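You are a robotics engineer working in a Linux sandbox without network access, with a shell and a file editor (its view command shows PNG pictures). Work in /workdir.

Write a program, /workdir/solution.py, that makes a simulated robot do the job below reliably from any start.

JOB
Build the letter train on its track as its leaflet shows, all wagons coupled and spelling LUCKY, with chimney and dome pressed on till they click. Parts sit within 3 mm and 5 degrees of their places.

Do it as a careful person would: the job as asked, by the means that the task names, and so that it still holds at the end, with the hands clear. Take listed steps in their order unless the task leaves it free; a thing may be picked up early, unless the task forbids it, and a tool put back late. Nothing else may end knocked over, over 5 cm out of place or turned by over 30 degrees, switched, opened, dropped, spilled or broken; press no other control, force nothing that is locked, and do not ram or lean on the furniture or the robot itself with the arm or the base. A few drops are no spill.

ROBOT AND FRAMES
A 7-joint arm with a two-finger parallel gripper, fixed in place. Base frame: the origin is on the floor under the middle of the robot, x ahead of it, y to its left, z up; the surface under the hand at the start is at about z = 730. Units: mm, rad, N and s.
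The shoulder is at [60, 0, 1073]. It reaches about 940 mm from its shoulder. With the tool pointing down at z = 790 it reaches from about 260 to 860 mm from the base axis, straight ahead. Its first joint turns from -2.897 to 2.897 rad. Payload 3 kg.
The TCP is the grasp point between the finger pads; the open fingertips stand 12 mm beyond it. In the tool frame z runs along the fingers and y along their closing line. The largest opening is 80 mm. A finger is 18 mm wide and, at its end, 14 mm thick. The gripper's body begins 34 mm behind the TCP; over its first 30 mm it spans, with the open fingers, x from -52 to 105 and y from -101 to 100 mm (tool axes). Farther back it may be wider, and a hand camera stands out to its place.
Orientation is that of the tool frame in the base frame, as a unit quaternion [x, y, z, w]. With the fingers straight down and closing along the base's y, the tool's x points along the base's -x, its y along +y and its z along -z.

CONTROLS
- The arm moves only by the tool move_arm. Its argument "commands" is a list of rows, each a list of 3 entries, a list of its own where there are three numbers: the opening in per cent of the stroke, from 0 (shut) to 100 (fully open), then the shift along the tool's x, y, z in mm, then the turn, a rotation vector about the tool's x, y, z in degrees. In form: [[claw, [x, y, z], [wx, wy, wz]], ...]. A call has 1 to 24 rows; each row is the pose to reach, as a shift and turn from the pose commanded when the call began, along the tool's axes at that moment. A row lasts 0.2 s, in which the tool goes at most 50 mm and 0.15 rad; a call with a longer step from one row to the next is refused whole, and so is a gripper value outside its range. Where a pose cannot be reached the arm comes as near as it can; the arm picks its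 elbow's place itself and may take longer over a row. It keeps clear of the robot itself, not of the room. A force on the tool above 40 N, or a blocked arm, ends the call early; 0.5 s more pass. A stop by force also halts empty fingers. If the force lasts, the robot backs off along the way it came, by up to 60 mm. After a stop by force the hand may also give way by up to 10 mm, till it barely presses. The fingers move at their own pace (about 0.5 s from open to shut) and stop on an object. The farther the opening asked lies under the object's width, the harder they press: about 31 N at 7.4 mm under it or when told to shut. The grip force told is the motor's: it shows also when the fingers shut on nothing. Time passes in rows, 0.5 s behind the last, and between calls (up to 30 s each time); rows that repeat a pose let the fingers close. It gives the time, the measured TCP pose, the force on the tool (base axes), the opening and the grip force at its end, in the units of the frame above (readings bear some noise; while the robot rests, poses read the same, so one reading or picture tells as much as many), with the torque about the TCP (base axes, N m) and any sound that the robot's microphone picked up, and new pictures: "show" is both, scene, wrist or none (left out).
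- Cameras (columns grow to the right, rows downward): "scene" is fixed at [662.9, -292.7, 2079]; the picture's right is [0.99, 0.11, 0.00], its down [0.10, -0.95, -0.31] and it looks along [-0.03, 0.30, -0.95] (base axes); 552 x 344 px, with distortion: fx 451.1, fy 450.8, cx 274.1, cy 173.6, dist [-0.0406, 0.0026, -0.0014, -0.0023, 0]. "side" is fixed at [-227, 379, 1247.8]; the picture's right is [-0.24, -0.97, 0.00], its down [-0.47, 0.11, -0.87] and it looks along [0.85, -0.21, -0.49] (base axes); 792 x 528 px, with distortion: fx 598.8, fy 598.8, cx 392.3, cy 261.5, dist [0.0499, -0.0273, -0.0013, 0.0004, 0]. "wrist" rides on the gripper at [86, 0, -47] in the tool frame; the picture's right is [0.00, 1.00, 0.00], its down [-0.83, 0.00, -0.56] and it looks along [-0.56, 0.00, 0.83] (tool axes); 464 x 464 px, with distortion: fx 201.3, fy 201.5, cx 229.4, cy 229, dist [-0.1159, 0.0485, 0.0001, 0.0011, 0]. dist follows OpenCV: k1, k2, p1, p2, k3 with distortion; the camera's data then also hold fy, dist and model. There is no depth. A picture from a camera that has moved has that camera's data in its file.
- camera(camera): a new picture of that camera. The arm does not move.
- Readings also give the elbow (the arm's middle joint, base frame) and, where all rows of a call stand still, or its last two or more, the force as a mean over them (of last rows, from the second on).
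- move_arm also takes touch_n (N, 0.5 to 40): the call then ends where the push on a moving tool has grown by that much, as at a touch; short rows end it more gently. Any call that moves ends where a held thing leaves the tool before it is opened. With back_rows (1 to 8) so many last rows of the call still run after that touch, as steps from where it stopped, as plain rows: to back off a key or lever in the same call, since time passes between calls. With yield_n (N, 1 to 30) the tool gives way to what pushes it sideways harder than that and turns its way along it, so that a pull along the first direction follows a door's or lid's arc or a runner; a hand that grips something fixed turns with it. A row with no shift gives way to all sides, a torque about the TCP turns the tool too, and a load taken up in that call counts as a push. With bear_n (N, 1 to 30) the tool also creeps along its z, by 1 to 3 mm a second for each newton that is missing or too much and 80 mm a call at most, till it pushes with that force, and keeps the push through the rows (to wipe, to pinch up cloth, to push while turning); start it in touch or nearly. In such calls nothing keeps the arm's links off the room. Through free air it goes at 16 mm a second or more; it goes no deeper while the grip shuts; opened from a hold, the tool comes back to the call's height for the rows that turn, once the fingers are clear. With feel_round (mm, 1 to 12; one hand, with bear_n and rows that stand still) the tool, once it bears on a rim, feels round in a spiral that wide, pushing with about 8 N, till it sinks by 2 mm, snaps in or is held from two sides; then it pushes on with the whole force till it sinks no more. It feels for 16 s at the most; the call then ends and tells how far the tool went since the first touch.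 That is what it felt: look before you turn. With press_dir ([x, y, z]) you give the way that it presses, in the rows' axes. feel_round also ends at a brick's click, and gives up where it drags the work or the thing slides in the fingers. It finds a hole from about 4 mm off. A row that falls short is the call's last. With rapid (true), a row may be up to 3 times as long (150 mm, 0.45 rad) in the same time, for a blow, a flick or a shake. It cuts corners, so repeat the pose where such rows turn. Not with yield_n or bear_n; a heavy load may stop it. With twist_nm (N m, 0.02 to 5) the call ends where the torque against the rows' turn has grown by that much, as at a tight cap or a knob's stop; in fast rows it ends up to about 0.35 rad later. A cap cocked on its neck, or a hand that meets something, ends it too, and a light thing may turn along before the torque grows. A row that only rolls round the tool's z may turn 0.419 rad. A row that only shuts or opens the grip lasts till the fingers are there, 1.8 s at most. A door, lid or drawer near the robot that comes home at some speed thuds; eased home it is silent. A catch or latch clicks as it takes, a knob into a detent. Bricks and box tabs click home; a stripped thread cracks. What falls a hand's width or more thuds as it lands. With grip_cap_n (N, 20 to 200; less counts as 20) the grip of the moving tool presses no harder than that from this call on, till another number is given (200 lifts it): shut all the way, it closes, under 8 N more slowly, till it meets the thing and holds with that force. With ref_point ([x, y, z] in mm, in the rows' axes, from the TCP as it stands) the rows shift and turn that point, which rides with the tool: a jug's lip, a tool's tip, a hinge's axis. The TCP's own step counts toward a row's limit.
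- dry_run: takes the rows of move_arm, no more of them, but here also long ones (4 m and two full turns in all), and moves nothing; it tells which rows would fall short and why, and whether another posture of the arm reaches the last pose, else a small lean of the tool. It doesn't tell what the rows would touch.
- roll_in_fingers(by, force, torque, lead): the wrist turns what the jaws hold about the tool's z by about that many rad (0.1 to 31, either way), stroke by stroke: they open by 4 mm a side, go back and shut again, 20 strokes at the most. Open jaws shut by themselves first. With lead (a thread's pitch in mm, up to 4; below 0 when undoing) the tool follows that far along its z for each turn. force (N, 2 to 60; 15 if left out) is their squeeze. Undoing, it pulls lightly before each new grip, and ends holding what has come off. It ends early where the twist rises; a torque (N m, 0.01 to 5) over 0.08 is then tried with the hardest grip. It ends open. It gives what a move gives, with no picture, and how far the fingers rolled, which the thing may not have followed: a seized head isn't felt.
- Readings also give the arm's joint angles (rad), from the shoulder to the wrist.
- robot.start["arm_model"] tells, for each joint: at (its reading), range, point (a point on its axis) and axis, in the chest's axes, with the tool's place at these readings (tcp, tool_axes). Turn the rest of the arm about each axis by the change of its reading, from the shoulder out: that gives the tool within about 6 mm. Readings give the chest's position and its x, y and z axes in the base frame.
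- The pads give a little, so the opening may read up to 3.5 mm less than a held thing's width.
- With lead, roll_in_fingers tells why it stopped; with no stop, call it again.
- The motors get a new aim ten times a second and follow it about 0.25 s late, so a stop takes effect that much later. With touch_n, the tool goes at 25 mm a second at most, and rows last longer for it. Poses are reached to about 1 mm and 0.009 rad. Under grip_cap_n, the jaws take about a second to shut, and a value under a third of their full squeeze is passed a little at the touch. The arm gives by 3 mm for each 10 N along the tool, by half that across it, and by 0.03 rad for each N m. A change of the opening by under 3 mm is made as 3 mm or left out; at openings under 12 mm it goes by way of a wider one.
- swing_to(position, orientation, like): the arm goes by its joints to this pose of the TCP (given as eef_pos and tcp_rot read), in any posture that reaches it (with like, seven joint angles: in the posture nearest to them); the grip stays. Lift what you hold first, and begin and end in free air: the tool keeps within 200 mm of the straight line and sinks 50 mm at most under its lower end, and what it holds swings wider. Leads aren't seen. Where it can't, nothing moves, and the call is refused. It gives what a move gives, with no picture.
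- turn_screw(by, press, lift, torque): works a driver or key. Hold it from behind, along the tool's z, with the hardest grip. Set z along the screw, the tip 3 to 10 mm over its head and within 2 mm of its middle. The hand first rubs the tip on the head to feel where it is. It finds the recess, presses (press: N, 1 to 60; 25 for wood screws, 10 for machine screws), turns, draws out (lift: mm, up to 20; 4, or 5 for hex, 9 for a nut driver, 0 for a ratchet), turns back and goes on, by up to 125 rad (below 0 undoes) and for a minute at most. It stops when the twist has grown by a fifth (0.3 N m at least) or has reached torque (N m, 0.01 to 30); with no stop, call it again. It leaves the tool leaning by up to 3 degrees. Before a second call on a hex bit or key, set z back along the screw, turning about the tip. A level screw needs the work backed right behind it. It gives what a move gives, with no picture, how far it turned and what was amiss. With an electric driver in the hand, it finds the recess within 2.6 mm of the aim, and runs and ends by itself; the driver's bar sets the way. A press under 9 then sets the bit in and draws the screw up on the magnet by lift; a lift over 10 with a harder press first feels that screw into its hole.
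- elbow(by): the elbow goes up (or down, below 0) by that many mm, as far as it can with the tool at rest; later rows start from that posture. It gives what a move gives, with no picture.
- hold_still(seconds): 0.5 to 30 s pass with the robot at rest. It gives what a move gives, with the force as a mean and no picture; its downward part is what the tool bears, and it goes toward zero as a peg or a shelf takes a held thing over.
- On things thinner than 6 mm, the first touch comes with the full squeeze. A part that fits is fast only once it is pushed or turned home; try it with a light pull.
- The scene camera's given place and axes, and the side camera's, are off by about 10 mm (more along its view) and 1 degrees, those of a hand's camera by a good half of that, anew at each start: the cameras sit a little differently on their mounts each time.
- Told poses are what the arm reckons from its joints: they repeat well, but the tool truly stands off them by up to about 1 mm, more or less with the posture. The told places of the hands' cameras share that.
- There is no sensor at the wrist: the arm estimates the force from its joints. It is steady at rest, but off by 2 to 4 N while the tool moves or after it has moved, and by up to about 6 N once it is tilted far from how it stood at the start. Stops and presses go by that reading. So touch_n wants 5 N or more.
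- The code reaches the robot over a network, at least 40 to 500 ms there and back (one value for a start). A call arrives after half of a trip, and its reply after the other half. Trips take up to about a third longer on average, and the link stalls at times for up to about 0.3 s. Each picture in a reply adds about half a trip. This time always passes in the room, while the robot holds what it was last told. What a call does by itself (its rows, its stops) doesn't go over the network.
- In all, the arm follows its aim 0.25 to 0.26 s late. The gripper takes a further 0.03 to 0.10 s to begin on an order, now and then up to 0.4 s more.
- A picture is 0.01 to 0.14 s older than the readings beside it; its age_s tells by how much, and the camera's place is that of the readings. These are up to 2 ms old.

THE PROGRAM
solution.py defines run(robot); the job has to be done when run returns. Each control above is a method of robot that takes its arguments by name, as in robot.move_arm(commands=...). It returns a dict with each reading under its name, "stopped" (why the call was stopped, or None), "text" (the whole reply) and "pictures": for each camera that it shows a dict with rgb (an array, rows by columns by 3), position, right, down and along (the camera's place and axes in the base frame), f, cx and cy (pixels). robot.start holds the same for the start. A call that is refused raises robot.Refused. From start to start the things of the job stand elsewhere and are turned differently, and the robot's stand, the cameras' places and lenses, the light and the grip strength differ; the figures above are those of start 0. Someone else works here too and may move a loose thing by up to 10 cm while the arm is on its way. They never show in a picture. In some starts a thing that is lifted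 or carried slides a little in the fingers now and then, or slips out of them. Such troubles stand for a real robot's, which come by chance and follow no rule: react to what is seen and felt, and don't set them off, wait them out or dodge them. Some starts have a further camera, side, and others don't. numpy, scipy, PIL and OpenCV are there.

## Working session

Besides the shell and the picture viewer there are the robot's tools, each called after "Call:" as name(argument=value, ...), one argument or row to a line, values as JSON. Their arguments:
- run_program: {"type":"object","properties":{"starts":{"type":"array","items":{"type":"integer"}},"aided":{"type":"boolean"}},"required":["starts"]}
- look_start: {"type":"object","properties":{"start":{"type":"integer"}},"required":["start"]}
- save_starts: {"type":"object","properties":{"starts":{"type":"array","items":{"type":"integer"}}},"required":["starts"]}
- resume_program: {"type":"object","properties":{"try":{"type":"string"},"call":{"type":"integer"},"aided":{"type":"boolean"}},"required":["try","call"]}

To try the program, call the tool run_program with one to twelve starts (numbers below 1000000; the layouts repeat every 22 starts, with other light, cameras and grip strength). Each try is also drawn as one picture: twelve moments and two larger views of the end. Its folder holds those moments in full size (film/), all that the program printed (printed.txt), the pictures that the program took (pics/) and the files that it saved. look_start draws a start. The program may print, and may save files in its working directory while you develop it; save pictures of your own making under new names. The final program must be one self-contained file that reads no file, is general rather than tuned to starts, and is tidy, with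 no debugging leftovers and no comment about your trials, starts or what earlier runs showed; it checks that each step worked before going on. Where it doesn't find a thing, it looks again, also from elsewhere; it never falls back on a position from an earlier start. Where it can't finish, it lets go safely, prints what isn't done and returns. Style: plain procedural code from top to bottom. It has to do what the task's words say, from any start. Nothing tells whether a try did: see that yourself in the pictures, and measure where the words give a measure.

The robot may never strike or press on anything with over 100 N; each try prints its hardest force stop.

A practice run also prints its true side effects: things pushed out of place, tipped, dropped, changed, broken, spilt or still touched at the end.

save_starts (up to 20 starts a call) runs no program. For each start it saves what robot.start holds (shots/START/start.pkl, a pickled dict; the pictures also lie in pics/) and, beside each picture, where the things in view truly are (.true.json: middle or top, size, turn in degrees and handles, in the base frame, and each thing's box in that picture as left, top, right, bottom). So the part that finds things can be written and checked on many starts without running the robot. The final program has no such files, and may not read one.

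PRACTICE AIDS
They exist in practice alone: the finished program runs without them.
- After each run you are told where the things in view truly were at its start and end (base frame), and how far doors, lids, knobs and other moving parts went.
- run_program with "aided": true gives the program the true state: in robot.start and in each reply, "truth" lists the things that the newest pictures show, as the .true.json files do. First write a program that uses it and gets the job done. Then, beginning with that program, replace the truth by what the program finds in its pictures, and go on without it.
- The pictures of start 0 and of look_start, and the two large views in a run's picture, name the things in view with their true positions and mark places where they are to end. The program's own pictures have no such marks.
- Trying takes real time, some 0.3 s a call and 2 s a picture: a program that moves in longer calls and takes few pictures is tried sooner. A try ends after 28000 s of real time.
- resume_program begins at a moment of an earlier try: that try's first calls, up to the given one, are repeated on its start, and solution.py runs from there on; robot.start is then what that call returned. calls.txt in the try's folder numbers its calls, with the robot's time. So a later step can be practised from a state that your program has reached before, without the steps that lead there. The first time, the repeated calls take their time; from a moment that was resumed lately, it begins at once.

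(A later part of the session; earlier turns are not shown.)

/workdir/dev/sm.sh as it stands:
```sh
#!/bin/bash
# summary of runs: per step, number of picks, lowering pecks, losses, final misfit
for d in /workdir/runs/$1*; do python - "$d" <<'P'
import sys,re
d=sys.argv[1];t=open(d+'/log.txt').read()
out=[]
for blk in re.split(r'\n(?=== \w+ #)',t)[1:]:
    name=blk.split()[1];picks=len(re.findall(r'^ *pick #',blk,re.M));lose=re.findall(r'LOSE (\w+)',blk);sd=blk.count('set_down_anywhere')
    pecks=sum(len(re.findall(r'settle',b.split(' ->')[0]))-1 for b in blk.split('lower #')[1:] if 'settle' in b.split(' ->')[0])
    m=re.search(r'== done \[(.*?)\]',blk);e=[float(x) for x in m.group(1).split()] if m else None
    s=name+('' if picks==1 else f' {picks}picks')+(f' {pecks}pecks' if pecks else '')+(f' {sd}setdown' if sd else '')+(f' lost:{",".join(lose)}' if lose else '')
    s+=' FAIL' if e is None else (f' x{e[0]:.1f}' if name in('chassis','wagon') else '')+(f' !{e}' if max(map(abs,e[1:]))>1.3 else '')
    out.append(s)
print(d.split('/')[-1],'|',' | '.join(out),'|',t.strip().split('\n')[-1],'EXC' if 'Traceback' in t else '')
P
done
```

Call:
run_program(
  starts=[396,397,400,401,403,404,405,406,408,411,413,417],
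)

```text
start 396: the program ran to its end; ended at 1281 s after 644 calls; force stops 0; side effects: none; picture: runs/033_start396/film.png
truly, at the start (base frame, mm): display track middle [670.0, 273.0, 753.0], turned -45.0 degrees; engine chassis middle [236.0, 323.0, 755.0], turned 170.0 degrees; engine boiler middle [357.0, 422.0, 765.0], turned -45.0 degrees; engine cab middle [429.0, 349.0, 768.0], turned -45.0 degrees; cab roof middle [492.0, 286.0, 749.0], turned -45.0 degrees; train wagon middle [535.0, 65.0, 761.0], turned 20.0 degrees; red letter middle [720.0, 27.0, 768.0], turned -42.0 degrees; train wagon middle [603.0, 10.0, 761.0], turned 48.0 degrees; orange letter middle [943.0, -62.0, 761.0], turned 32.0 degrees; train wagon middle [658.0, -40.0, 761.0], turned 48.0 degrees; yellow letter middle [895.0, -2.0, 761.0], turned 4.0 degrees; train wagon middle [714.0, -91.0, 761.0], turned 48.0 degrees; green letter middle [616.0, 122.0, 768.0], turned -42.0 degrees; train wagon middle [767.0, -171.0, 761.0], turned 31.0 degrees; purple letter middle [668.0, 74.0, 768.0], turned -42.0 degrees; engine chimney middle [272.0, 415.0, 756.0], turned 165.0 degrees
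truly, at the end (base frame, mm): display track middle [670.0, 273.0, 753.0], turned -45.0 degrees; engine chassis middle [547.0, 395.0, 762.0], turned -45.0 degrees; engine boiler middle [527.0, 415.0, 794.0], turned -45.0 degrees; engine cab middle [564.0, 379.0, 797.0], turned -45.0 degrees; cab roof middle [564.0, 379.0, 830.0], turned -45.0 degrees; train wagon middle [822.0, 125.0, 762.0], turned -45.0 degrees; red letter middle [610.0, 333.0, 797.0], turned -45.0 degrees; train wagon middle [768.0, 178.0, 762.0], turned -45.0 degrees; orange letter middle [664.0, 280.0, 797.0], turned 136.0 degrees; train wagon middle [663.0, 281.0, 762.0], turned -44.0 degrees; yellow letter middle [717.0, 229.0, 797.0], turned -45.0 degrees; train wagon middle [610.0, 334.0, 762.0], turned -45.0 degrees; green letter middle [769.0, 177.0, 797.0], turned -45.0 degrees; train wagon middle [716.0, 230.0, 762.0], turned -45.0 degrees; purple letter middle [823.0, 124.0, 797.0], turned 135.0 degrees; engine chimney middle [515.0, 427.0, 829.0], turned 131.0 degrees
The train is built.

start 397: the program ran to its end; ended at 1246 s after 638 calls; force stops 0; side effects: none; picture: runs/033_start397/film.png
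truly, at the start (base frame, mm): display track middle [640.0, 464.0, 753.0], turned -44.0 degrees; engine chassis middle [308.0, 418.0, 758.0], turned 90.0 degrees; engine boiler middle [367.0, 560.0, 765.0], turned -45.0 degrees; engine cab middle [438.0, 488.0, 768.0], turned -45.0 degrees; cab roof middle [530.0, 349.0, 744.0], turned -16.0 degrees; train wagon middle [536.0, 221.0, 761.0], turned 93.0 degrees; red letter middle [728.0, 184.0, 768.0], turned -45.0 degrees; train wagon middle [611.0, 172.0, 761.0], turned 45.0 degrees; orange letter middle [855.0, 188.0, 761.0], turned 150.0 degrees; train wagon middle [664.0, 119.0, 761.0], turned 45.0 degrees; yellow letter middle [918.0, 43.0, 761.0], turned -177.0 degrees; train wagon middle [784.0, 123.0, 761.0], turned -131.0 degrees; green letter middle [629.0, 283.0, 768.0], turned -45.0 degrees; train wagon middle [759.0, -72.0, 748.0], turned -93.0 degrees; purple letter middle [679.0, 233.0, 768.0], turned -45.0 degrees; engine chimney middle [276.0, 608.0, 739.0], turned -172.0 degrees
truly, at the end (base frame, mm): display track middle [639.0, 464.0, 753.0], turned -44.0 degrees; engine chassis middle [515.0, 585.0, 762.0], turned -44.0 degrees; engine boiler middle [495.0, 605.0, 794.0], turned -44.0 degrees; engine cab middle [533.0, 569.0, 797.0], turned -44.0 degrees; cab roof middle [532.0, 569.0, 830.0], turned 136.0 degrees; train wagon middle [579.0, 524.0, 762.0], turned -44.0 degrees; red letter middle [580.0, 523.0, 797.0], turned -44.0 degrees; train wagon middle [684.0, 420.0, 762.0], turned -44.0 degrees; orange letter middle [633.0, 471.0, 797.0], turned 135.0 degrees; train wagon middle [632.0, 472.0, 762.0], turned -45.0 degrees; yellow letter middle [686.0, 419.0, 797.0], turned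 -44.0 degrees; train wagon middle [792.0, 318.0, 762.0], turned -44.0 degrees; green letter middle [739.0, 368.0, 797.0], turned -44.0 degrees; train wagon middle [738.0, 369.0, 762.0], turned -44.0 degrees; purple letter middle [793.0, 317.0, 797.0], turned 136.0 degrees; engine chimney middle [483.0, 616.0, 829.0], turned 41.0 degrees
The train is built.

start 400: the program ran to its end; ended at 1424 s after 719 calls; force stops 0; side effects: none; picture: runs/033_start400/film.png
truly, at the start (base frame, mm): display track middle [256.0, 714.0, 753.0], turned 2.0 degrees; engine chassis middle [-9.0, 500.0, 761.0], turned -4.0 degrees; engine boiler middle [-31.0, 597.0, 765.0], turned -4.0 degrees; engine cab middle [70.0, 590.0, 768.0], turned -4.0 degrees; cab roof middle [160.0, 585.0, 749.0], turned -4.0 degrees; train wagon middle [289.0, 493.0, 752.0], turned 10.0 degrees; red letter middle [485.0, 595.0, 768.0], turned 0.0 degrees; train wagon middle [410.0, 504.0, 761.0], turned 90.0 degrees; orange letter middle [567.0, 688.0, 761.0], turned -84.0 degrees; train wagon middle [485.0, 504.0, 761.0], turned 90.0 degrees; yellow letter middle [637.0, 681.0, 761.0], turned 88.0 degrees; train wagon middle [565.0, 441.0, 754.0], turned -84.0 degrees; green letter middle [345.0, 595.0, 768.0], turned 0.0 degrees; train wagon middle [679.0, 504.0, 752.0], turned 95.0 degrees; purple letter middle [415.0, 595.0, 768.0], turned 0.0 degrees; engine chimney middle [185.0, 476.0, 756.0], turned -147.0 degrees
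truly, at the end (base frame, mm): display track middle [256.0, 714.0, 753.0], turned 2.0 degrees; engine chassis middle [82.0, 709.0, 762.0], turned 1.0 degrees; engine boiler middle [54.0, 708.0, 794.0], turned 1.0 degrees; engine cab middle [106.0, 710.0, 797.0], turned 2.0 degrees; cab roof middle [107.0, 710.0, 830.0], turned 1.0 degrees; train wagon middle [393.0, 718.0, 762.0], turned 2.0 degrees; red letter middle [172.0, 712.0, 797.0], turned 3.0 degrees; train wagon middle [245.0, 713.0, 762.0], turned 0.0 degrees; orange letter middle [247.0, 714.0, 797.0], turned 0.0 degrees; train wagon middle [171.0, 712.0, 762.0], turned 2.0 degrees; yellow letter middle [320.0, 715.0, 797.0], turned 2.0 degrees; train wagon middle [319.0, 715.0, 762.0], turned 2.0 degrees; green letter middle [395.0, 719.0, 797.0], turned 2.0 degrees; train wagon middle [467.0, 720.0, 762.0], turned 2.0 degrees; purple letter middle [468.0, 721.0, 797.0], turned -178.0 degrees; engine chimney middle [38.0, 708.0, 829.0], turned 159.0 degrees
The train is built.

start 401: the program ran to its end; ended at 1546 s after 775 calls; force stops 0; side effects: none; picture: runs/033_start401/film.png
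truly, at the start (base frame, mm): display track middle [262.0, 735.0, 753.0], turned -1.0 degrees; engine chassis middle [-86.0, 471.0, 761.0], turned -135.0 degrees; engine boiler middle [-76.0, 574.0, 765.0], turned 6.0 degrees; engine cab middle [25.0, 585.0, 768.0], turned 6.0 degrees; cab roof middle [114.0, 595.0, 749.0], turned 6.0 degrees; train wagon middle [319.0, 484.0, 761.0], turned -70.0 degrees; red letter middle [485.0, 595.0, 768.0], turned 0.0 degrees; train wagon middle [410.0, 504.0, 761.0], turned 90.0 degrees; orange letter middle [609.0, 682.0, 761.0], turned -153.0 degrees; train wagon middle [485.0, 504.0, 761.0], turned 90.0 degrees; yellow letter middle [555.0, 595.0, 768.0], turned 0.0 degrees; train wagon middle [564.0, 462.0, 761.0], turned -125.0 degrees; green letter middle [345.0, 595.0, 768.0], turned 0.0 degrees; train wagon middle [667.0, 518.0, 761.0], turned -129.0 degrees; purple letter middle [415.0, 595.0, 768.0], turned 0.0 degrees; engine chimney middle [136.0, 437.0, 744.0], turned -40.0 degrees
truly, at the end (base frame, mm): display track middle [259.0, 732.0, 753.0], turned -1.0 degrees; engine chassis middle [84.0, 735.0, 762.0], turned 0.0 degrees; engine boiler middle [56.0, 736.0, 794.0], turned 0.0 degrees; engine cab middle [108.0, 736.0, 797.0], turned 0.0 degrees; cab roof middle [108.0, 736.0, 830.0], turned 0.0 degrees; train wagon middle [174.0, 734.0, 762.0], turned -1.0 degrees; red letter middle [175.0, 734.0, 797.0], turned -1.0 degrees; train wagon middle [396.0, 731.0, 762.0], turned -1.0 degrees; orange letter middle [249.0, 733.0, 797.0], turned -1.0 degrees; train wagon middle [321.0, 732.0, 762.0], turned -1.0 degrees; yellow letter middle [322.0, 732.0, 797.0], turned -1.0 degrees; train wagon middle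 [248.0, 733.0, 762.0], turned -1.0 degrees; green letter middle [397.0, 731.0, 797.0], turned -1.0 degrees; train wagon middle [471.0, 729.0, 762.0], turned -1.0 degrees; purple letter middle [472.0, 729.0, 797.0], turned 179.0 degrees; engine chimney middle [39.0, 736.0, 829.0], turned -11.0 degrees
The train is built.

start 403: the program ran to its end; ended at 1324 s after 706 calls; force stops 0; side effects: none; picture: runs/033_start403/film.png
truly, at the start (base frame, mm): display track middle [225.0, 720.0, 753.0], turned 0.0 degrees; engine chassis middle [-54.0, 451.0, 761.0], turned -108.0 degrees; engine boiler middle [-88.0, 580.0, 765.0], turned 1.0 degrees; engine cab middle [13.0, 582.0, 768.0], turned 1.0 degrees; cab roof middle [208.0, 561.0, 740.0], turned -89.0 degrees; train wagon middle [285.0, 504.0, 761.0], turned 90.0 degrees; red letter middle [435.0, 595.0, 768.0], turned 0.0 degrees; train wagon middle [370.0, 442.0, 752.0], turned 102.0 degrees; orange letter middle [548.0, 430.0, 761.0], turned -153.0 degrees; train wagon middle [460.0, 540.0, 761.0], turned 167.0 degrees; yellow letter middle [552.0, 687.0, 761.0], turned 44.0 degrees; train wagon middle [669.0, 582.0, 744.0], turned -92.0 degrees; green letter middle [295.0, 595.0, 768.0], turned 0.0 degrees; train wagon middle [646.0, 443.0, 747.0], turned 157.0 degrees; purple letter middle [365.0, 595.0, 768.0], turned 0.0 degrees; engine chimney middle [127.0, 644.0, 746.0], turned 98.0 degrees
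truly, at the end (base frame, mm): display track middle [225.0, 720.0, 753.0], turned 0.0 degrees; engine chassis middle [50.0, 720.0, 762.0], turned 0.0 degrees; engine boiler middle [22.0, 720.0, 794.0], turned 0.0 degrees; engine cab middle [75.0, 720.0, 797.0], turned 0.0 degrees; cab roof middle [75.0, 720.0, 830.0], turned 0.0 degrees; train wagon middle [214.0, 719.0, 762.0], turned 0.0 degrees; red letter middle [141.0, 720.0, 797.0], turned 0.0 degrees; train wagon middle [362.0, 720.0, 762.0], turned 0.0 degrees; orange letter middle [215.0, 719.0, 797.0], turned 180.0 degrees; train wagon middle [139.0, 720.0, 762.0], turned 0.0 degrees; yellow letter middle [289.0, 720.0, 797.0], turned 1.0 degrees; train wagon middle [436.0, 721.0, 762.0], turned 0.0 degrees; green letter middle [364.0, 720.0, 797.0], turned 0.0 degrees; train wagon middle [288.0, 719.0, 762.0], turned 1.0 degrees; purple letter middle [438.0, 721.0, 797.0], turned -180.0 degrees; engine chimney middle [6.0, 720.0, 829.0], turned -167.0 degrees
The train is built.

start 404: the program ran to its end; ended at 1702 s after 870 calls; force stops 0; side effects: none; picture: runs/033_start404/film.png
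truly, at the start (base frame, mm): display track middle [427.0, 741.0, 753.0], turned -176.0 degrees; engine chassis middle [-28.0, 474.0, 761.0], turned -96.0 degrees; engine boiler middle [-71.0, 588.0, 765.0], turned -4.0 degrees; engine cab middle [30.0, 580.0, 768.0], turned -4.0 degrees; cab roof middle [120.0, 574.0, 749.0], turned -4.0 degrees; train wagon middle [272.0, 469.0, 752.0], turned -88.0 degrees; red letter middle [464.0, 563.0, 768.0], turned 1.0 degrees; train wagon middle [391.0, 471.0, 761.0], turned 91.0 degrees; orange letter middle [696.0, 439.0, 761.0], turned -151.0 degrees; train wagon middle [472.0, 495.0, 761.0], turned 79.0 degrees; yellow letter middle [534.0, 564.0, 768.0], turned 1.0 degrees; train wagon middle [566.0, 465.0, 761.0], turned 25.0 degrees; green letter middle [371.0, 639.0, 761.0], turned 12.0 degrees; train wagon middle [701.0, 522.0, 744.0], turned 133.0 degrees; purple letter middle [394.0, 562.0, 768.0], turned 1.0 degrees; engine chimney middle [136.0, 458.0, 756.0], turned 120.0 degrees
truly, at the end (base frame, mm): display track middle [428.0, 740.0, 753.0], turned -176.0 degrees; engine chassis middle [600.0, 752.0, 762.0], turned -176.0 degrees; engine boiler middle [627.0, 754.0, 794.0], turned -176.0 degrees; engine cab middle [575.0, 750.0, 797.0], turned 4.0 degrees; cab roof middle [575.0, 750.0, 830.0], turned 4.0 degrees; train wagon middle [290.0, 730.0, 762.0], turned -176.0 degrees; red letter middle [511.0, 746.0, 797.0], turned -176.0 degrees; train wagon middle [437.0, 741.0, 762.0], turned -176.0 degrees; orange letter middle [435.0, 741.0, 797.0], turned 4.0 degrees; train wagon middle [512.0, 746.0, 762.0], turned -176.0 degrees; yellow letter middle [362.0, 735.0, 797.0], turned -175.0 degrees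; train wagon middle [363.0, 736.0, 762.0], turned -175.0 degrees; green letter middle [288.0, 730.0, 797.0], turned -176.0 degrees; train wagon middle [217.0, 726.0, 762.0], turned -176.0 degrees; purple letter middle [215.0, 726.0, 797.0], turned 3.0 degrees; engine chimney middle [644.0, 755.0, 829.0], turned -31.0 degrees
The train is built.

start 405: the program ran to its end; ended at 1912 s after 949 calls; force stops 0; side effects: none; picture: runs/033_start405/film.png
truly, at the start (base frame, mm): display track middle [688.0, 258.0, 753.0], turned -45.0 degrees; engine chassis middle [432.0, 204.0, 761.0], turned -173.0 degrees; engine boiler middle [395.0, 376.0, 765.0], turned -45.0 degrees; engine cab middle [467.0, 304.0, 768.0], turned -45.0 degrees; cab roof middle [603.0, 195.0, 742.0], turned -68.0 degrees; train wagon middle [590.0, 81.0, 761.0], turned -82.0 degrees; red letter middle [764.0, 7.0, 768.0], turned -45.0 degrees; train wagon middle [646.0, -4.0, 761.0], turned 45.0 degrees; orange letter middle [919.0, 0.0, 738.0], turned -60.0 degrees; train wagon middle [699.0, -58.0, 761.0], turned 45.0 degrees; yellow letter middle [935.0, -151.0, 761.0], turned -92.0 degrees; train wagon middle [732.0, -135.0, 761.0], turned -130.0 degrees; green letter middle [665.0, 106.0, 768.0], turned -45.0 degrees; train wagon middle [889.0, -202.0, 744.0], turned 135.0 degrees; purple letter middle [714.0, 57.0, 768.0], turned -45.0 degrees; engine chimney middle [229.0, 362.0, 739.0], turned -56.0 degrees
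truly, at the end (base frame, mm): display track middle [688.0, 258.0, 753.0], turned -45.0 degrees; engine chassis middle [566.0, 380.0, 762.0], turned -44.0 degrees; engine boiler middle [546.0, 399.0, 794.0], turned -44.0 degrees; engine cab middle [584.0, 363.0, 797.0], turned -45.0 degrees; cab roof middle [584.0, 363.0, 830.0], turned 135.0 degrees; train wagon middle [786.0, 160.0, 762.0], turned -44.0 degrees; red letter middle [630.0, 317.0, 797.0], turned -45.0 degrees; train wagon middle [733.0, 213.0, 762.0], turned -45.0 degrees; orange letter middle [683.0, 264.0, 797.0], turned -45.0 degrees; train wagon middle [682.0, 265.0, 762.0], turned -45.0 degrees; yellow letter middle [734.0, 212.0, 797.0], turned -45.0 degrees; train wagon middle [629.0, 318.0, 762.0], turned -45.0 degrees; green letter middle [788.0, 159.0, 797.0], turned -44.0 degrees; train wagon middle [839.0, 109.0, 762.0], turned -45.0 degrees; purple letter middle [840.0, 108.0, 797.0], turned 135.0 degrees; engine chimney middle [534.0, 411.0, 829.0], turned -82.0 degrees
The train is built.

start 406: the program ran to its end; ended at 1708 s after 764 calls; force stops 0; side effects: none; picture: runs/033_start406/film.png
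truly, at the start (base frame, mm): display track middle [652.0, 316.0, 753.0], turned -47.0 degrees; engine chassis middle [207.0, 419.0, 761.0], turned 165.0 degrees; engine boiler middle [299.0, 455.0, 765.0], turned -44.0 degrees; engine cab middle [372.0, 384.0, 768.0], turned -44.0 degrees; cab roof middle [436.0, 321.0, 749.0], turned -44.0 degrees; train wagon middle [491.0, 162.0, 751.0], turned -80.0 degrees; red letter middle [693.0, 78.0, 768.0], turned -45.0 degrees; train wagon middle [548.0, 40.0, 761.0], turned -149.0 degrees; orange letter middle [751.0, -178.0, 761.0], turned -79.0 degrees; train wagon middle [628.0, 13.0, 761.0], turned 45.0 degrees; yellow letter middle [855.0, -95.0, 738.0], turned -106.0 degrees; train wagon middle [727.0, -37.0, 761.0], turned -142.0 degrees; green letter middle [594.0, 177.0, 768.0], turned -45.0 degrees; train wagon middle [871.0, 15.0, 745.0], turned 41.0 degrees; purple letter middle [623.0, 251.0, 749.0], turned -44.0 degrees; engine chimney middle [294.0, 377.0, 756.0], turned 151.0 degrees
truly, at the end (base frame, mm): display track middle [652.0, 316.0, 753.0], turned -47.0 degrees; engine chassis middle [533.0, 443.0, 762.0], turned -47.0 degrees; engine boiler middle [514.0, 464.0, 794.0], turned -47.0 degrees; engine cab middle [550.0, 425.0, 797.0], turned -48.0 degrees; cab roof middle [550.0, 425.0, 830.0], turned -48.0 degrees; train wagon middle [796.0, 163.0, 762.0], turned -47.0 degrees; red letter middle [594.0, 377.0, 797.0], turned -47.0 degrees; train wagon middle [645.0, 324.0, 762.0], turned -46.0 degrees; orange letter middle [646.0, 323.0, 797.0], turned -46.0 degrees; train wagon middle [695.0, 271.0, 762.0], turned -48.0 degrees; yellow letter middle [696.0, 270.0, 797.0], turned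 -48.0 degrees; train wagon middle [593.0, 377.0, 762.0], turned -47.0 degrees; green letter middle [748.0, 215.0, 797.0], turned -46.0 degrees; train wagon middle [746.0, 216.0, 762.0], turned -46.0 degrees; purple letter middle [797.0, 162.0, 797.0], turned -47.0 degrees; engine chimney middle [503.0, 476.0, 829.0], turned 93.0 degrees
The train is built.

start 408: the program ran to its end; ended at 1399 s after 662 calls; force stops 0; side effects: none; picture: runs/033_start408/film.png
truly, at the start (base frame, mm): display track middle [582.0, 386.0, 753.0], turned -43.0 degrees; engine chassis middle [211.0, 332.0, 752.0], turned -55.0 degrees; engine boiler middle [289.0, 482.0, 765.0], turned -45.0 degrees; engine cab middle [361.0, 410.0, 768.0], turned -45.0 degrees; cab roof middle [510.0, 306.0, 740.0], turned 154.0 degrees; train wagon middle [439.0, 179.0, 753.0], turned 96.0 degrees; red letter middle [658.0, 113.0, 768.0], turned -45.0 degrees; train wagon middle [540.0, 102.0, 761.0], turned 45.0 degrees; orange letter middle [841.0, -3.0, 761.0], turned -143.0 degrees; train wagon middle [604.0, 11.0, 761.0], turned -172.0 degrees; yellow letter middle [807.0, 78.0, 761.0], turned 79.0 degrees; train wagon middle [796.0, -84.0, 744.0], turned -155.0 degrees; green letter middle [559.0, 212.0, 768.0], turned -45.0 degrees; train wagon middle [699.0, -58.0, 761.0], turned 45.0 degrees; purple letter middle [677.0, 202.0, 748.0], turned -53.0 degrees; engine chimney middle [270.0, 445.0, 756.0], turned 46.0 degrees
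truly, at the end (base frame, mm): display track middle [582.0, 386.0, 753.0], turned -43.0 degrees; engine chassis middle [455.0, 504.0, 762.0], turned -43.0 degrees; engine boiler middle [434.0, 523.0, 794.0], turned -43.0 degrees; engine cab middle [473.0, 488.0, 797.0], turned -43.0 degrees; cab roof middle [472.0, 488.0, 830.0], turned 137.0 degrees; train wagon middle [737.0, 244.0, 762.0], turned -43.0 degrees; red letter middle [521.0, 442.0, 797.0], turned -43.0 degrees; train wagon middle [682.0, 294.0, 762.0], turned -43.0 degrees; orange letter middle [576.0, 393.0, 797.0], turned 137.0 degrees; train wagon middle [574.0, 394.0, 762.0], turned -42.0 degrees; yellow letter middle [630.0, 343.0, 797.0], turned -43.0 degrees; train wagon middle [520.0, 443.0, 762.0], turned -43.0 degrees; green letter middle [683.0, 294.0, 797.0], turned -43.0 degrees; train wagon middle [628.0, 344.0, 762.0], turned -43.0 degrees; purple letter middle [739.0, 243.0, 797.0], turned -43.0 degrees; engine chimney middle [422.0, 535.0, 829.0], turned 152.0 degrees
The train is built.

start 411: the program ran to its end; ended at 1469 s after 652 calls; force stops 0; side effects: none; picture: runs/033_start411/film.png
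truly, at the start (base frame, mm): display track middle [595.0, 351.0, 753.0], turned -48.0 degrees; engine chassis middle [223.0, 370.0, 761.0], turned 38.0 degrees; engine boiler middle [249.0, 480.0, 765.0], turned -45.0 degrees; engine cab middle [320.0, 408.0, 768.0], turned -45.0 degrees; cab roof middle [384.0, 344.0, 749.0], turned -45.0 degrees; train wagon middle [490.0, 178.0, 761.0], turned -41.0 degrees; red letter middle [658.0, 113.0, 768.0], turned -45.0 degrees; train wagon middle [498.0, 65.0, 754.0], turned -126.0 degrees; orange letter middle [825.0, -51.0, 761.0], turned -100.0 degrees; train wagon middle [593.0, 49.0, 761.0], turned 45.0 degrees; yellow letter middle [930.0, 45.0, 761.0], turned -112.0 degrees; train wagon middle [646.0, -4.0, 761.0], turned 45.0 degrees; green letter middle [559.0, 212.0, 768.0], turned -45.0 degrees; train wagon middle [699.0, -57.0, 761.0], turned 45.0 degrees; purple letter middle [608.0, 163.0, 768.0], turned -45.0 degrees; engine chimney middle [168.0, 394.0, 756.0], turned -131.0 degrees
truly, at the end (base frame, mm): display track middle [595.0, 351.0, 753.0], turned -48.0 degrees; engine chassis middle [478.0, 480.0, 762.0], turned -47.0 degrees; engine boiler middle [459.0, 500.0, 794.0], turned -47.0 degrees; engine cab middle [494.0, 462.0, 797.0], turned -47.0 degrees; cab roof middle [494.0, 462.0, 830.0], turned -47.0 degrees; train wagon middle [688.0, 250.0, 762.0], turned -48.0 degrees; red letter middle [538.0, 413.0, 797.0], turned -47.0 degrees; train wagon middle [737.0, 196.0, 762.0], turned -48.0 degrees; orange letter middle [589.0, 359.0, 797.0], turned -47.0 degrees; train wagon middle [639.0, 305.0, 762.0], turned -48.0 degrees; yellow letter middle [639.0, 304.0, 797.0], turned -47.0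 degrees; train wagon middle [588.0, 360.0, 762.0], turned -47.0 degrees; green letter middle [689.0, 250.0, 797.0], turned -48.0 degrees; train wagon middle [537.0, 414.0, 762.0], turned -47.0 degrees; purple letter middle [737.0, 195.0, 797.0], turned -48.0 degrees; engine chimney middle [448.0, 512.0, 829.0], turned 101.0 degrees
The train is built.

start 413: the program ran to its end; ended at 1835 s after 773 calls; force stops 0; side effects: none; picture: runs/033_start413/film.png
truly, at the start (base frame, mm): display track middle [312.0, 742.0, 753.0], turned 180.0 degrees; engine chassis middle [-5.0, 492.0, 761.0], turned 61.0 degrees; engine boiler middle [-93.0, 604.0, 765.0], turned 0.0 degrees; engine cab middle [8.0, 604.0, 768.0], turned 0.0 degrees; cab roof middle [98.0, 603.0, 749.0], turned 0.0 degrees; train wagon middle [250.0, 478.0, 761.0], turned -133.0 degrees; red letter middle [435.0, 595.0, 768.0], turned 0.0 degrees; train wagon middle [360.0, 504.0, 761.0], turned 90.0 degrees; orange letter middle [663.0, 472.0, 761.0], turned -76.0 degrees; train wagon middle [435.0, 504.0, 761.0], turned 90.0 degrees; yellow letter middle [665.0, 641.0, 761.0], turned -42.0 degrees; train wagon middle [510.0, 504.0, 761.0], turned 90.0 degrees; green letter middle [295.0, 595.0, 768.0], turned 0.0 degrees; train wagon middle [577.0, 537.0, 761.0], turned 80.0 degrees; purple letter middle [365.0, 595.0, 768.0], turned 0.0 degrees; engine chimney middle [124.0, 486.0, 756.0], turned -143.0 degrees
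truly, at the end (base frame, mm): display track middle [309.0, 744.0, 753.0], turned -180.0 degrees; engine chassis middle [482.0, 745.0, 762.0], turned -179.0 degrees; engine boiler middle [510.0, 745.0, 794.0], turned -179.0 degrees; engine cab middle [458.0, 745.0, 797.0], turned 1.0 degrees; cab roof middle [458.0, 744.0, 830.0], turned 1.0 degrees; train wagon middle [395.0, 745.0, 762.0], turned 180.0 degrees; red letter middle [393.0, 744.0, 797.0], turned 180.0 degrees; train wagon middle [98.0, 744.0, 762.0], turned -180.0 degrees; orange letter middle [318.0, 745.0, 797.0], turned -180.0 degrees; train wagon middle [172.0, 744.0, 762.0], turned -180.0 degrees; yellow letter middle [244.0, 745.0, 797.0], turned -180.0 degrees; train wagon middle [246.0, 745.0, 762.0], turned -180.0 degrees; green letter middle [170.0, 744.0, 797.0], turned -180.0 degrees; train wagon middle [320.0, 745.0, 762.0], turned 180.0 degrees; purple letter middle [96.0, 744.0, 797.0], turned -180.0 degrees; engine chimney middle [527.0, 745.0, 829.0], turned -67.0 degrees
The train is built.

start 417: the program ran to its end; ended at 1471 s after 750 calls; force stops 0; side effects: none; picture: runs/033_start417/film.png
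truly, at the start (base frame, mm): display track middle [589.0, 460.0, 753.0], turned -49.0 degrees; engine chassis middle [181.0, 480.0, 755.0], turned -95.0 degrees; engine boiler middle [326.0, 527.0, 765.0], turned -47.0 degrees; engine cab middle [396.0, 452.0, 768.0], turned -47.0 degrees; cab roof middle [481.0, 262.0, 740.0], turned 121.0 degrees; train wagon middle [517.0, 200.0, 761.0], turned 52.0 degrees; red letter middle [693.0, 149.0, 768.0], turned -45.0 degrees; train wagon middle [575.0, 137.0, 761.0], turned 45.0 degrees; orange letter middle [825.0, 144.0, 761.0], turned 4.0 degrees; train wagon middle [599.0, 34.0, 753.0], turned -32.0 degrees; yellow letter middle [742.0, 99.0, 768.0], turned -45.0 degrees; train wagon middle [718.0, -88.0, 753.0], turned -133.0 degrees; green letter middle [655.0, 291.0, 750.0], turned 125.0 degrees; train wagon middle [885.0, 71.0, 744.0], turned 135.0 degrees; purple letter middle [643.0, 198.0, 768.0], turned -45.0 degrees; engine chimney middle [282.0, 422.0, 756.0], turned -169.0 degrees
truly, at the end (base frame, mm): display track middle [589.0, 460.0, 753.0], turned -49.0 degrees; engine chassis middle [473.0, 591.0, 762.0], turned -49.0 degrees; engine boiler middle [455.0, 612.0, 794.0], turned -49.0 degrees; engine cab middle [490.0, 573.0, 797.0], turned -49.0 degrees; cab roof middle [490.0, 573.0, 830.0], turned -49.0 degrees; train wagon middle [582.0, 469.0, 762.0], turned -48.0 degrees; red letter middle [534.0, 523.0, 797.0], turned -48.0 degrees; train wagon middle [533.0, 524.0, 762.0], turned -48.0 degrees; orange letter middle [583.0, 468.0, 797.0], turned 132.0 degrees; train wagon middle [680.0, 358.0, 762.0], turned -49.0 degrees; yellow letter middle [632.0, 412.0, 797.0], turned -49.0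 degrees; train wagon middle [632.0, 413.0, 762.0], turned -49.0 degrees; green letter middle [680.0, 357.0, 797.0], turned -49.0 degrees; train wagon middle [728.0, 303.0, 762.0], turned -48.0 degrees; purple letter middle [729.0, 302.0, 797.0], turned -48.0 degrees; engine chimney middle [444.0, 624.0, 829.0], turned 168.0 degrees
The train is built.
```

```bash
cd /workdir; dev/sm.sh 033 | cut -c1-300; for d in runs/03[23]_*; do echo -n "$(basename $d): snaps $(grep -c -i 'snap\|click' $d/log.txt) true_up $(grep -c '^drawn\|^  drawn' $d/log.txt) reviews $(grep -c '^REVIEW' $d/log.txt); "; done; ls runs/033_start396 runs/033_start396/film
```

```text
033_start396 | chassis x0.0 | wagon x0.2 | wagon 1pecks x-0.2 | wagon x-0.1 | wagon x-1.9 | wagon x0.1 | boiler | cab | roof | chimney | dome | L | U | C | K | Y | END t1280 real 1733 cpu 190 rss 361 
033_start397 | chassis x-0.1 | wagon x-0.2 | wagon x-0.6 | wagon x-0.2 | wagon x-0.8 | wagon x-0.1 | boiler | cab | roof | chimney | dome | L | U | C | K | Y | END t1246 real 1623 cpu 171 rss 365 
033_start400 | chassis x0.1 | wagon 2picks lost:wagon x0.3 | wagon x-0.3 | wagon x-0.3 | wagon x-1.1 | wagon 2picks x-0.2 | boiler | cab | roof | chimney | dome | L 1pecks | U | C 2picks | K | Y | END t1424 real 1824 cpu 200 rss 365 
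033_start401 | chassis x1.1 | wagon x1.4 | wagon x1.1 | wagon x0.1 | wagon x-0.9 | wagon x0.3 | boiler | cab | roof | chimney 2picks | dome | L | U | C | K | Y 2picks | END t1546 real 1974 cpu 226 rss 362 
033_start403 | chassis x-0.4 | wagon 2picks lost:wagon x0.4 | wagon x-0.1 | wagon x0.2 | wagon x-0.9 | wagon 2picks x-0.2 | boiler | cab | roof | chimney | dome 1pecks | L | U | C | K | Y | END t1324 real 1804 cpu 202 rss 363 
033_start404 | chassis 2picks lost:chassis x1.2 | wagon x-0.1 | wagon x-1.2 | wagon x-0.2 | wagon 2picks lost:wagon x0.6 | wagon 2picks x-0.1 | boiler | cab | roof | chimney | dome | L | U | C | K | Y 3picks | END t1702 real 2230 cpu 264 rss 363 
033_start405 | chassis x-0.2 | wagon x1.3 | wagon x-0.7 | wagon x-1.6 | wagon x-1.4 | wagon 5picks lost:wagon x0.5 | boiler 2picks 1setdown | cab | roof | chimney | dome | L | U 2picks | C 7pecks FAIL | C | K | Y | END t1912 real 2480 cpu 329 rss 361 
033_start406 | chassis x-0.4 | wagon 6pecks x1.0 | wagon x0.5 | wagon 3picks lost:wagon x-0.4 | wagon x-1.1 | wagon 1pecks x0.5 | boiler | cab | roof | chimney | dome | L | U | C 2picks | K | Y | END t1708 real 2193 cpu 221 rss 361 
033_start408 | chassis x0.5 | wagon x0.2 | wagon x0.8 | wagon x-0.7 | wagon x-0.9 | wagon x-0.6 | boiler | cab | roof | chimney | dome 2picks | L | U | C | K | Y | END t1399 real 1815 cpu 202 rss 359 
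033_start411 | chassis x-0.2 | wagon x-0.2 | wagon x-0.7 | wagon x-0.5 | wagon x-0.1 | wagon x-0.7 | boiler | cab | roof | chimney | dome | L 3pecks | U | C | K | Y | END t1469 real 1884 cpu 220 rss 363 
033_start413 | chassis x-0.2 | wagon x0.1 | wagon x0.0 | wagon x-0.7 | wagon 1pecks x-0.0 | wagon x0.4 | boiler | cab | roof | chimney | dome | L | U | C 2picks | K 1pecks | Y 2picks | END t1835 real 2288 cpu 236 rss 361 
033_start417 | chassis x-0.7 | wagon x0.6 | wagon x0.3 | wagon x-0.8 | wagon x-1.4 | wagon 2picks x-0.8 | boiler | cab | roof 2picks | chimney | dome 2picks | L | U | C | K 2picks | Y 3pecks | END t1471 real 1963 cpu 216 rss 365 
032_start376: snaps 2 true_up 15 reviews 2; 032_start377: snaps 2 true_up 14 reviews 2; 032_start380: snaps 2 true_up 14 reviews 1; 032_start382: snaps 2 true_up 17 reviews 5; 032_start385: snaps 2 true_up 15 reviews 3; 032_start387: snaps 2 true_up 15 reviews 3; 032_start388: snaps 2 true_up 14 reviews 1; 032_start390: snaps 2 true_up 14 reviews 1; 032_start391: snaps 2 true_up 16 reviews 4; 032_start392: snaps 2 true_up 14 reviews 1; 032_start393: snaps 2 true_up 14 reviews 1; 032_start394: snaps 2 true_up 14 reviews 1; 033_start396: snaps 2 true_up 14 reviews 1; 033_start397: snaps 2 true_up 14 reviews 1; 033_start400: snaps 2 true_up 14 reviews 1; 033_start401: snaps 2 true_up 15 reviews 3; 033_start403: snaps 2 true_up 14 reviews 1; 033_start404: snaps 2 true_up 16 reviews 4; 033_start405: snaps 2 true_up 14 reviews 2; 033_start406: snaps 2 true_up 14 reviews 1; 033_start408: snaps 2 true_up 14 reviews 1; 033_start411: snaps 2 true_up 14 reviews 1; 033_start413: snaps 2 true_up 15 reviews 3; 033_start417: snaps 2 true_up 15 reviews 1; runs/033_start396:
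calls.txt
cell.pkl
film
film.png
log.txt
pics
printed.txt
shots.pkl
solution.py

runs/033_start396/film:
00_0s.png
01_38s.png
02_113s.png
03_143s.png
04_212s.png
05_297s.png
06_415s.png
07_575s.png
08_799s.png
09_937s.png
10_1099s.png
11_1281s.png
```

```bash
cd /workdir; awk '/^== C /{c++} c==1' runs/033_start405/log.txt | cut -c1-200 | head -110
```

```text
== C #682 t1374 real 1859
  examine C #682
    travel True [1.9 0.4] q [-0.17  1.14 -0.01  1.04 -0.12  0.39  0.2 ] now [ 0.29  1.36 -0.86  0.96  1.13  0.59 -0.32]
    refit C pic202x3 m311 p0.99 s0.98 e0.63 [ 0.03 -0.52  0.04] [-0.8 -0.2 -0.5]
   -> True [ 934.8 -150.5  761.4] up [0.   0.01 1.  ] [ 0.04 -0.54  0.05] [-0.8 -0.2 -0.5]
  plan C cost 8.1 y[1. 0. 0.] z[ 0.    0.5  -0.87] at[ 0.  -6.6 48.7] w38.0 o47 tw0 lean 30 q[-0.18  1.43  0.01  0.63  0.12  0.55 -3.37] places 1 1.4s
  pick #689
    refit C pic203x1 m242 p1.00 s0.67 e0.67 [-0.04 -0.26  0.34] [-0.4  0.4 -0.1]
    settle 2 [ 0.16 -0.32 -0.43] 0.14
    #695 t1411 move_arm z789.3 F[-1.5 -0.6  0.2] w47.0  
   -> True width 37.3 for 38.0
    refit C pic204x1 m239 p0.99 s0.75 e0.66 [ 0.5   0.64 -0.32] [-0.3 -0.2 -0.2]
  in hand True [-0.62 -0.28 -0.69] [ 0.3  0.3 -0.1]
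  place wagon [ 0. -0. 28.] up[-0.  0.  1.] lean 29 q[ 0.35  0.7  -0.01  1.82  1.01  0.26  1.75]
  lower #698
      refit C pic205x1 m260 p0.99 s0.76 e0.71 [-0.07  0.3  -0.17] [-0.4 -0.3 -0.4]
    in hand True [0.15 0.65 0.27] [ 0.2  0.1 -0.2]
      refit C pic206x1 m250 p0.99 s0.75 e0.69 [-0.27  0.28 -0.15] [-0.4 -0.6 -0.4]
    in hand True [-0.05  0.48  0.  ] [0.3 0.1 0.2]
    refit track pic206x1 m3129 p0.69 s0.64 e0.88 [-0.01 -0.32 -0.2 ] [-0.  -0.   0.1]
    refit wagon pic206x1 m210 p0.84 s0.38 e0.66 [ 0.4  -0.72 -0.19] [-0.6 -0.2 -0.7]
    #707 t1439 move_arm z839.4 F[-1.   2.   8.5] w36.7  
    #708 t1440 move_arm z839.5 F[-1.7  0.9 10.7] w36.7  
    #709 t1442 move_arm z839.4 F[-2.3  0.3 12. ] w36.7  
    settle 5 [ 0.64 -0.22  1.7 ] 0.45
    #710 t1444 move_arm z838.4 F[ 0.   1.3 -0.9] w36.7 stopped in row 4: the force on the tool changed by as much a 
      refit C pic207x1 m133 p0.88 s0.70 e0.39 [ 1.53  0.79 -0.11] [ 1.3 -2.1  0.4]
    in hand True [-0.29  0.05 -1.  ] [ 2.3  0.3 -0.9]
    refit track pic207x1 m3014 p0.69 s0.63 e0.85 [-0.09 -0.36 -0.04] [-0.   0.   0.1]
    refit wagon pic207x1 m201 p0.84 s0.39 e0.64 [ 1.27 -0.12  0.02] [-0.6 -0.1 -0.3]
    settle 3 [ 0.1   0.12 -0.23] 0.2
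    #716 t1452 move_arm z837.9 F[-1.6  0.5  2.5] w36.7 stopped in row 5: the force on the tool changed by as much a 
      refit C pic208x1 m192 p0.94 s0.72 e0.55 [ 0.54  0.6  -0.18] [ 0.4 -0.5 -0.3]
    in hand True [-0.07 -0.03 -0.31] [ 0.6 -0.4  0. ]
    refit track pic208x1 m2988 p0.67 s0.64 e0.87 [-0.05 -0.21 -0.2 ] [-0.   0.   0.1]
    refit wagon pic208x1 m170 p0.84 s0.37 e0.58 [ 0.39 -0.38 -0.03] [-0.7  0.   0.1]
    settle 1 [ 0.1  -0.12  0.11] 0.34
    #720 t1458 move_arm z838.4 F[-0.6  0.4  2.4] w36.7 stopped in row 5: the force on the tool changed by as much a 
      refit C pic209x1 m183 p0.92 s0.72 e0.53 [ 0.75  0.13 -0.03] [ 0.3 -0.8 -0.3]
    in hand True [ 0.22 -0.02  0.33] [0.1 0.1 0.2]
    refit track pic209x1 m3025 p0.69 s0.63 e1.02 [-0.05 -0.22  0.13] [0.  0.  0.1]
    refit wagon pic209x1 m156 p0.85 s0.37 e0.54 [0.01 0.09 0.14] [-0.4 -0.1 -0.2]
    #724 t1464 move_arm z839.7 F[-1.1  1.8  5.8] w36.7  
    #725 t1465 move_arm z839.8 F[-2.6  0.7  7.7] w36.7  
    #726 t1467 move_arm z839.7 F[-1.6  0.9  7.3] w36.7  
    #727 t1469 move_arm z839.7 F[-1.7 -0.4 10.3] w36.7  
    settle 5 [ 0.33 -0.12  0.88] 0.31
    #728 t1470 move_arm z839.7 F[ 0.  -0.7  3.6] w36.7 stopped in row 4: the force on the tool changed by as much a 
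      refit C pic210x1 m185 p0.93 s0.72 e0.53 [ 0.49 -0.33  0.02] [-0.6 -0.7 -0.2]
    in hand True [-0.4   0.2  -0.04] [-0.1  0.9 -0. ]
    refit track pic210x1 m3052 p0.68 s0.64 e0.87 [ 0.04 -0.21  0.12] [0.  0.  0.1]
    refit wagon pic210x1 m228 p0.88 s0.43 e0.67 [0.18 0.04 0.28] [-0.3 -0.2 -0.1]
    settle 5 [ 0.76 -0.59  0.34] 0.33
    #736 t1482 move_arm z839.0 F[-0.8  0.4  2.5] w36.9 stopped in row 4: the force on the tool changed by as much a 
      refit C pic211x1 m176 p0.91 s0.71 e0.52 [ 0.35 -1.2   0.2 ] [-1.7 -0.4 -0.4]
    in hand True [-0.17 -0.05  0.25] [-0.1  1.  -0.3]
    refit track pic211x1 m2973 p0.67 s0.63 e0.87 [ 0.05 -0.31  0.25] [0. 0. 0.]
    refit wagon pic211x1 m181 p0.87 s0.39 e0.58 [-0.02 -0.5   0.12] [-0.5  0.   0.4]
    settle 5 [-0.29 -0.12  0.48] 0.27
    #744 t1494 move_arm z839.4 F[0.  0.  1.3] w36.9 stopped in row 5: the force on the tool changed by as much a 
      refit C pic212x1 m151 p0.83 s0.69 e0.48 [ 0.47  0.1  -0.11] [-0.5 -0.3 -0.5]
    in hand True [-0.02 -0.21 -0.53] [ 0.  -1.2 -0.1]
    refit track pic212x1 m2960 p0.68 s0.63 e0.86 [ 0.03 -0.26 -0.02] [-0.  -0.   0.1]
    refit wagon pic212x1 m196 p0.87 s0.37 e0.66 [0.33 0.13 0.13] [-0.3 -0.1  0.2]
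    settle 2 [0.18 0.09 0.03] 0.43
    #749 t1501 move_arm z839.2 F[0.  0.6 2.6] w36.9 stopped in row 5: the force on the tool changed by as much a 
      refit C pic213x1 m130 p0.80 s0.68 e0.43 [ 0.42 -0.24 -0.05] [-1.  -0.3 -0.3]
    in hand True [-0.09 -0.11  0.37] [-0.6  3.8  0.7]
    refit track pic213x1 m3029 p0.69 s0.63 e0.99 [-0.03 -0.31  0.27] [0.  0.  0.1]
    refit wagon pic213x1 m181 p0.87 s0.41 e0.56 [-0.1  -0.3   0.11] [-0.2  0.1 -0.2]
    settle 5 [-0.11  0.28  0.18] 0.35
    #757 t1513 move_arm z839.4 F[-0.5  0.   2.6] w36.9 stopped in row 4: the force on the tool changed by as much a 
   -> False [ 0.44 -4.26 18.98] [ 0.4 -0.1  0.1]
    refit C pic214x1 m202 p0.93 s0.72 e0.59 [-0.45 -0.37  0.08] [-0.3  0.2  0. ]
  in hand True [0.02 0.27 0.15] [-0.2  0.3 -0.1]
  place letter board [140.  51.  17.] up[-0.  0.  1.] lean 35 q[-0.21  1.09  0.03  1.16  0.81  0.74  1.57]
  lower #759
      refit C pic215x1 m193 p0.92 s0.77 e0.54 [-0.14 -0.57  0.07] [-0.8  0.1  0.2]
    in hand True [ 1.28 -0.04 -1.2 ] [3.1 0.4 3.8]
   -> False [ 4.47  0.21 37.2 ] [-0.6 -4.8  1.5]
    refit C pic216x1 m204 p1.00 s0.57 e0.67 [ 0.15  0.03 -0.02] [ 0.  -0.3  0.2]
  in hand True [ 0.01  0.08 -0.03] [0.1 0.  0.4]
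  place letter board [140.  51.  17.] up[-0. -0.  1.] lean 36 q[-0.22  1.12  0.03  1.1   0.8   0.83  1.65]
  lower #762
      refit C pic217x1 m211 p1.00 s0.57 e0.69 [ 0.04  0.24 -0.07] [ 0.  -0.3  0.2]
    in hand True [-0.15  0.07 -0.18] [-0.   0.  -0.1]
      refit C pic218x1 m204 p1.00 s0.57 e0.67 [ 0.42 -0.15  0.02] [ 0.1 -0.3  0.2]
    in hand True [ 0.31 -0.28  0.36] [ 0.1 -0.1  0. ]
    refit letter board pic218x1 m4229 p0.96 s0.62 e0.77 [ 0.05 -1.12 -0.04] [ 0.  0. -0.]
    settle 2 [-0.13 -0.08 -0.55] 0.14
    #769 t1532 move_arm z798.8 F[ 0.  -0.5  6.2] w36.9  
   -> True [-0.11  0.02  0.84] [-0.   0.2  0.1]
  let_go #769
== FAILED
review #771
  find_track #771
   -> True
  track moved [-0.12 -0.06  0.23] [-0.  0.  0.] at [ 4.02 36.36  0.01] [ 0.  -0.   0.8]
  rolled chassis by 0.0 to 1.8 2.5s
  refit chassis pic230x8 m75 p0.39 s0.20 e0.45 [-1.02 -0.08 -0.57] [0.4 0.8 0.4]
  rolled chassis by -0.6 to 1.2 2.4s
  refit chassis pic233x3 m109 p0.56 s0.29 e0.43 [ 0.06 -0.34 -0.8 ] [-1.1 -0.1  0.3]
  rolled chassis by 0.0 to 1.2 2.4s
  refit chassis pic236x3 m126 p0.59 s0.29 e0.46 [-0.26 -0.91 -0.48] [-2.7 -0.   0.2]
  rolled wagon by 0.0 to 0.5 1.2s
  refit wagon pic236x8 m130 p0.66 s0.35 e0.52 [-0.31 -0.06 -1.12] [-0.6  0.8 -0.1]
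  rolled wagon by 1.8 to 1.5 1.4s
  refit wagon pic236x8 m191 p0.74 s0.42 e0.56 [-0.22  0.07 -0.82] [ 0.3  0.4 -0. ]
  rolled wagon by 0.1 to 1.2 0.7s
  refit wagon pic236x8 m428 p0.87 s0.89 e0.69 [-0.19  0.05 -0.55] [ 0.1 -0.  -0.7]
```

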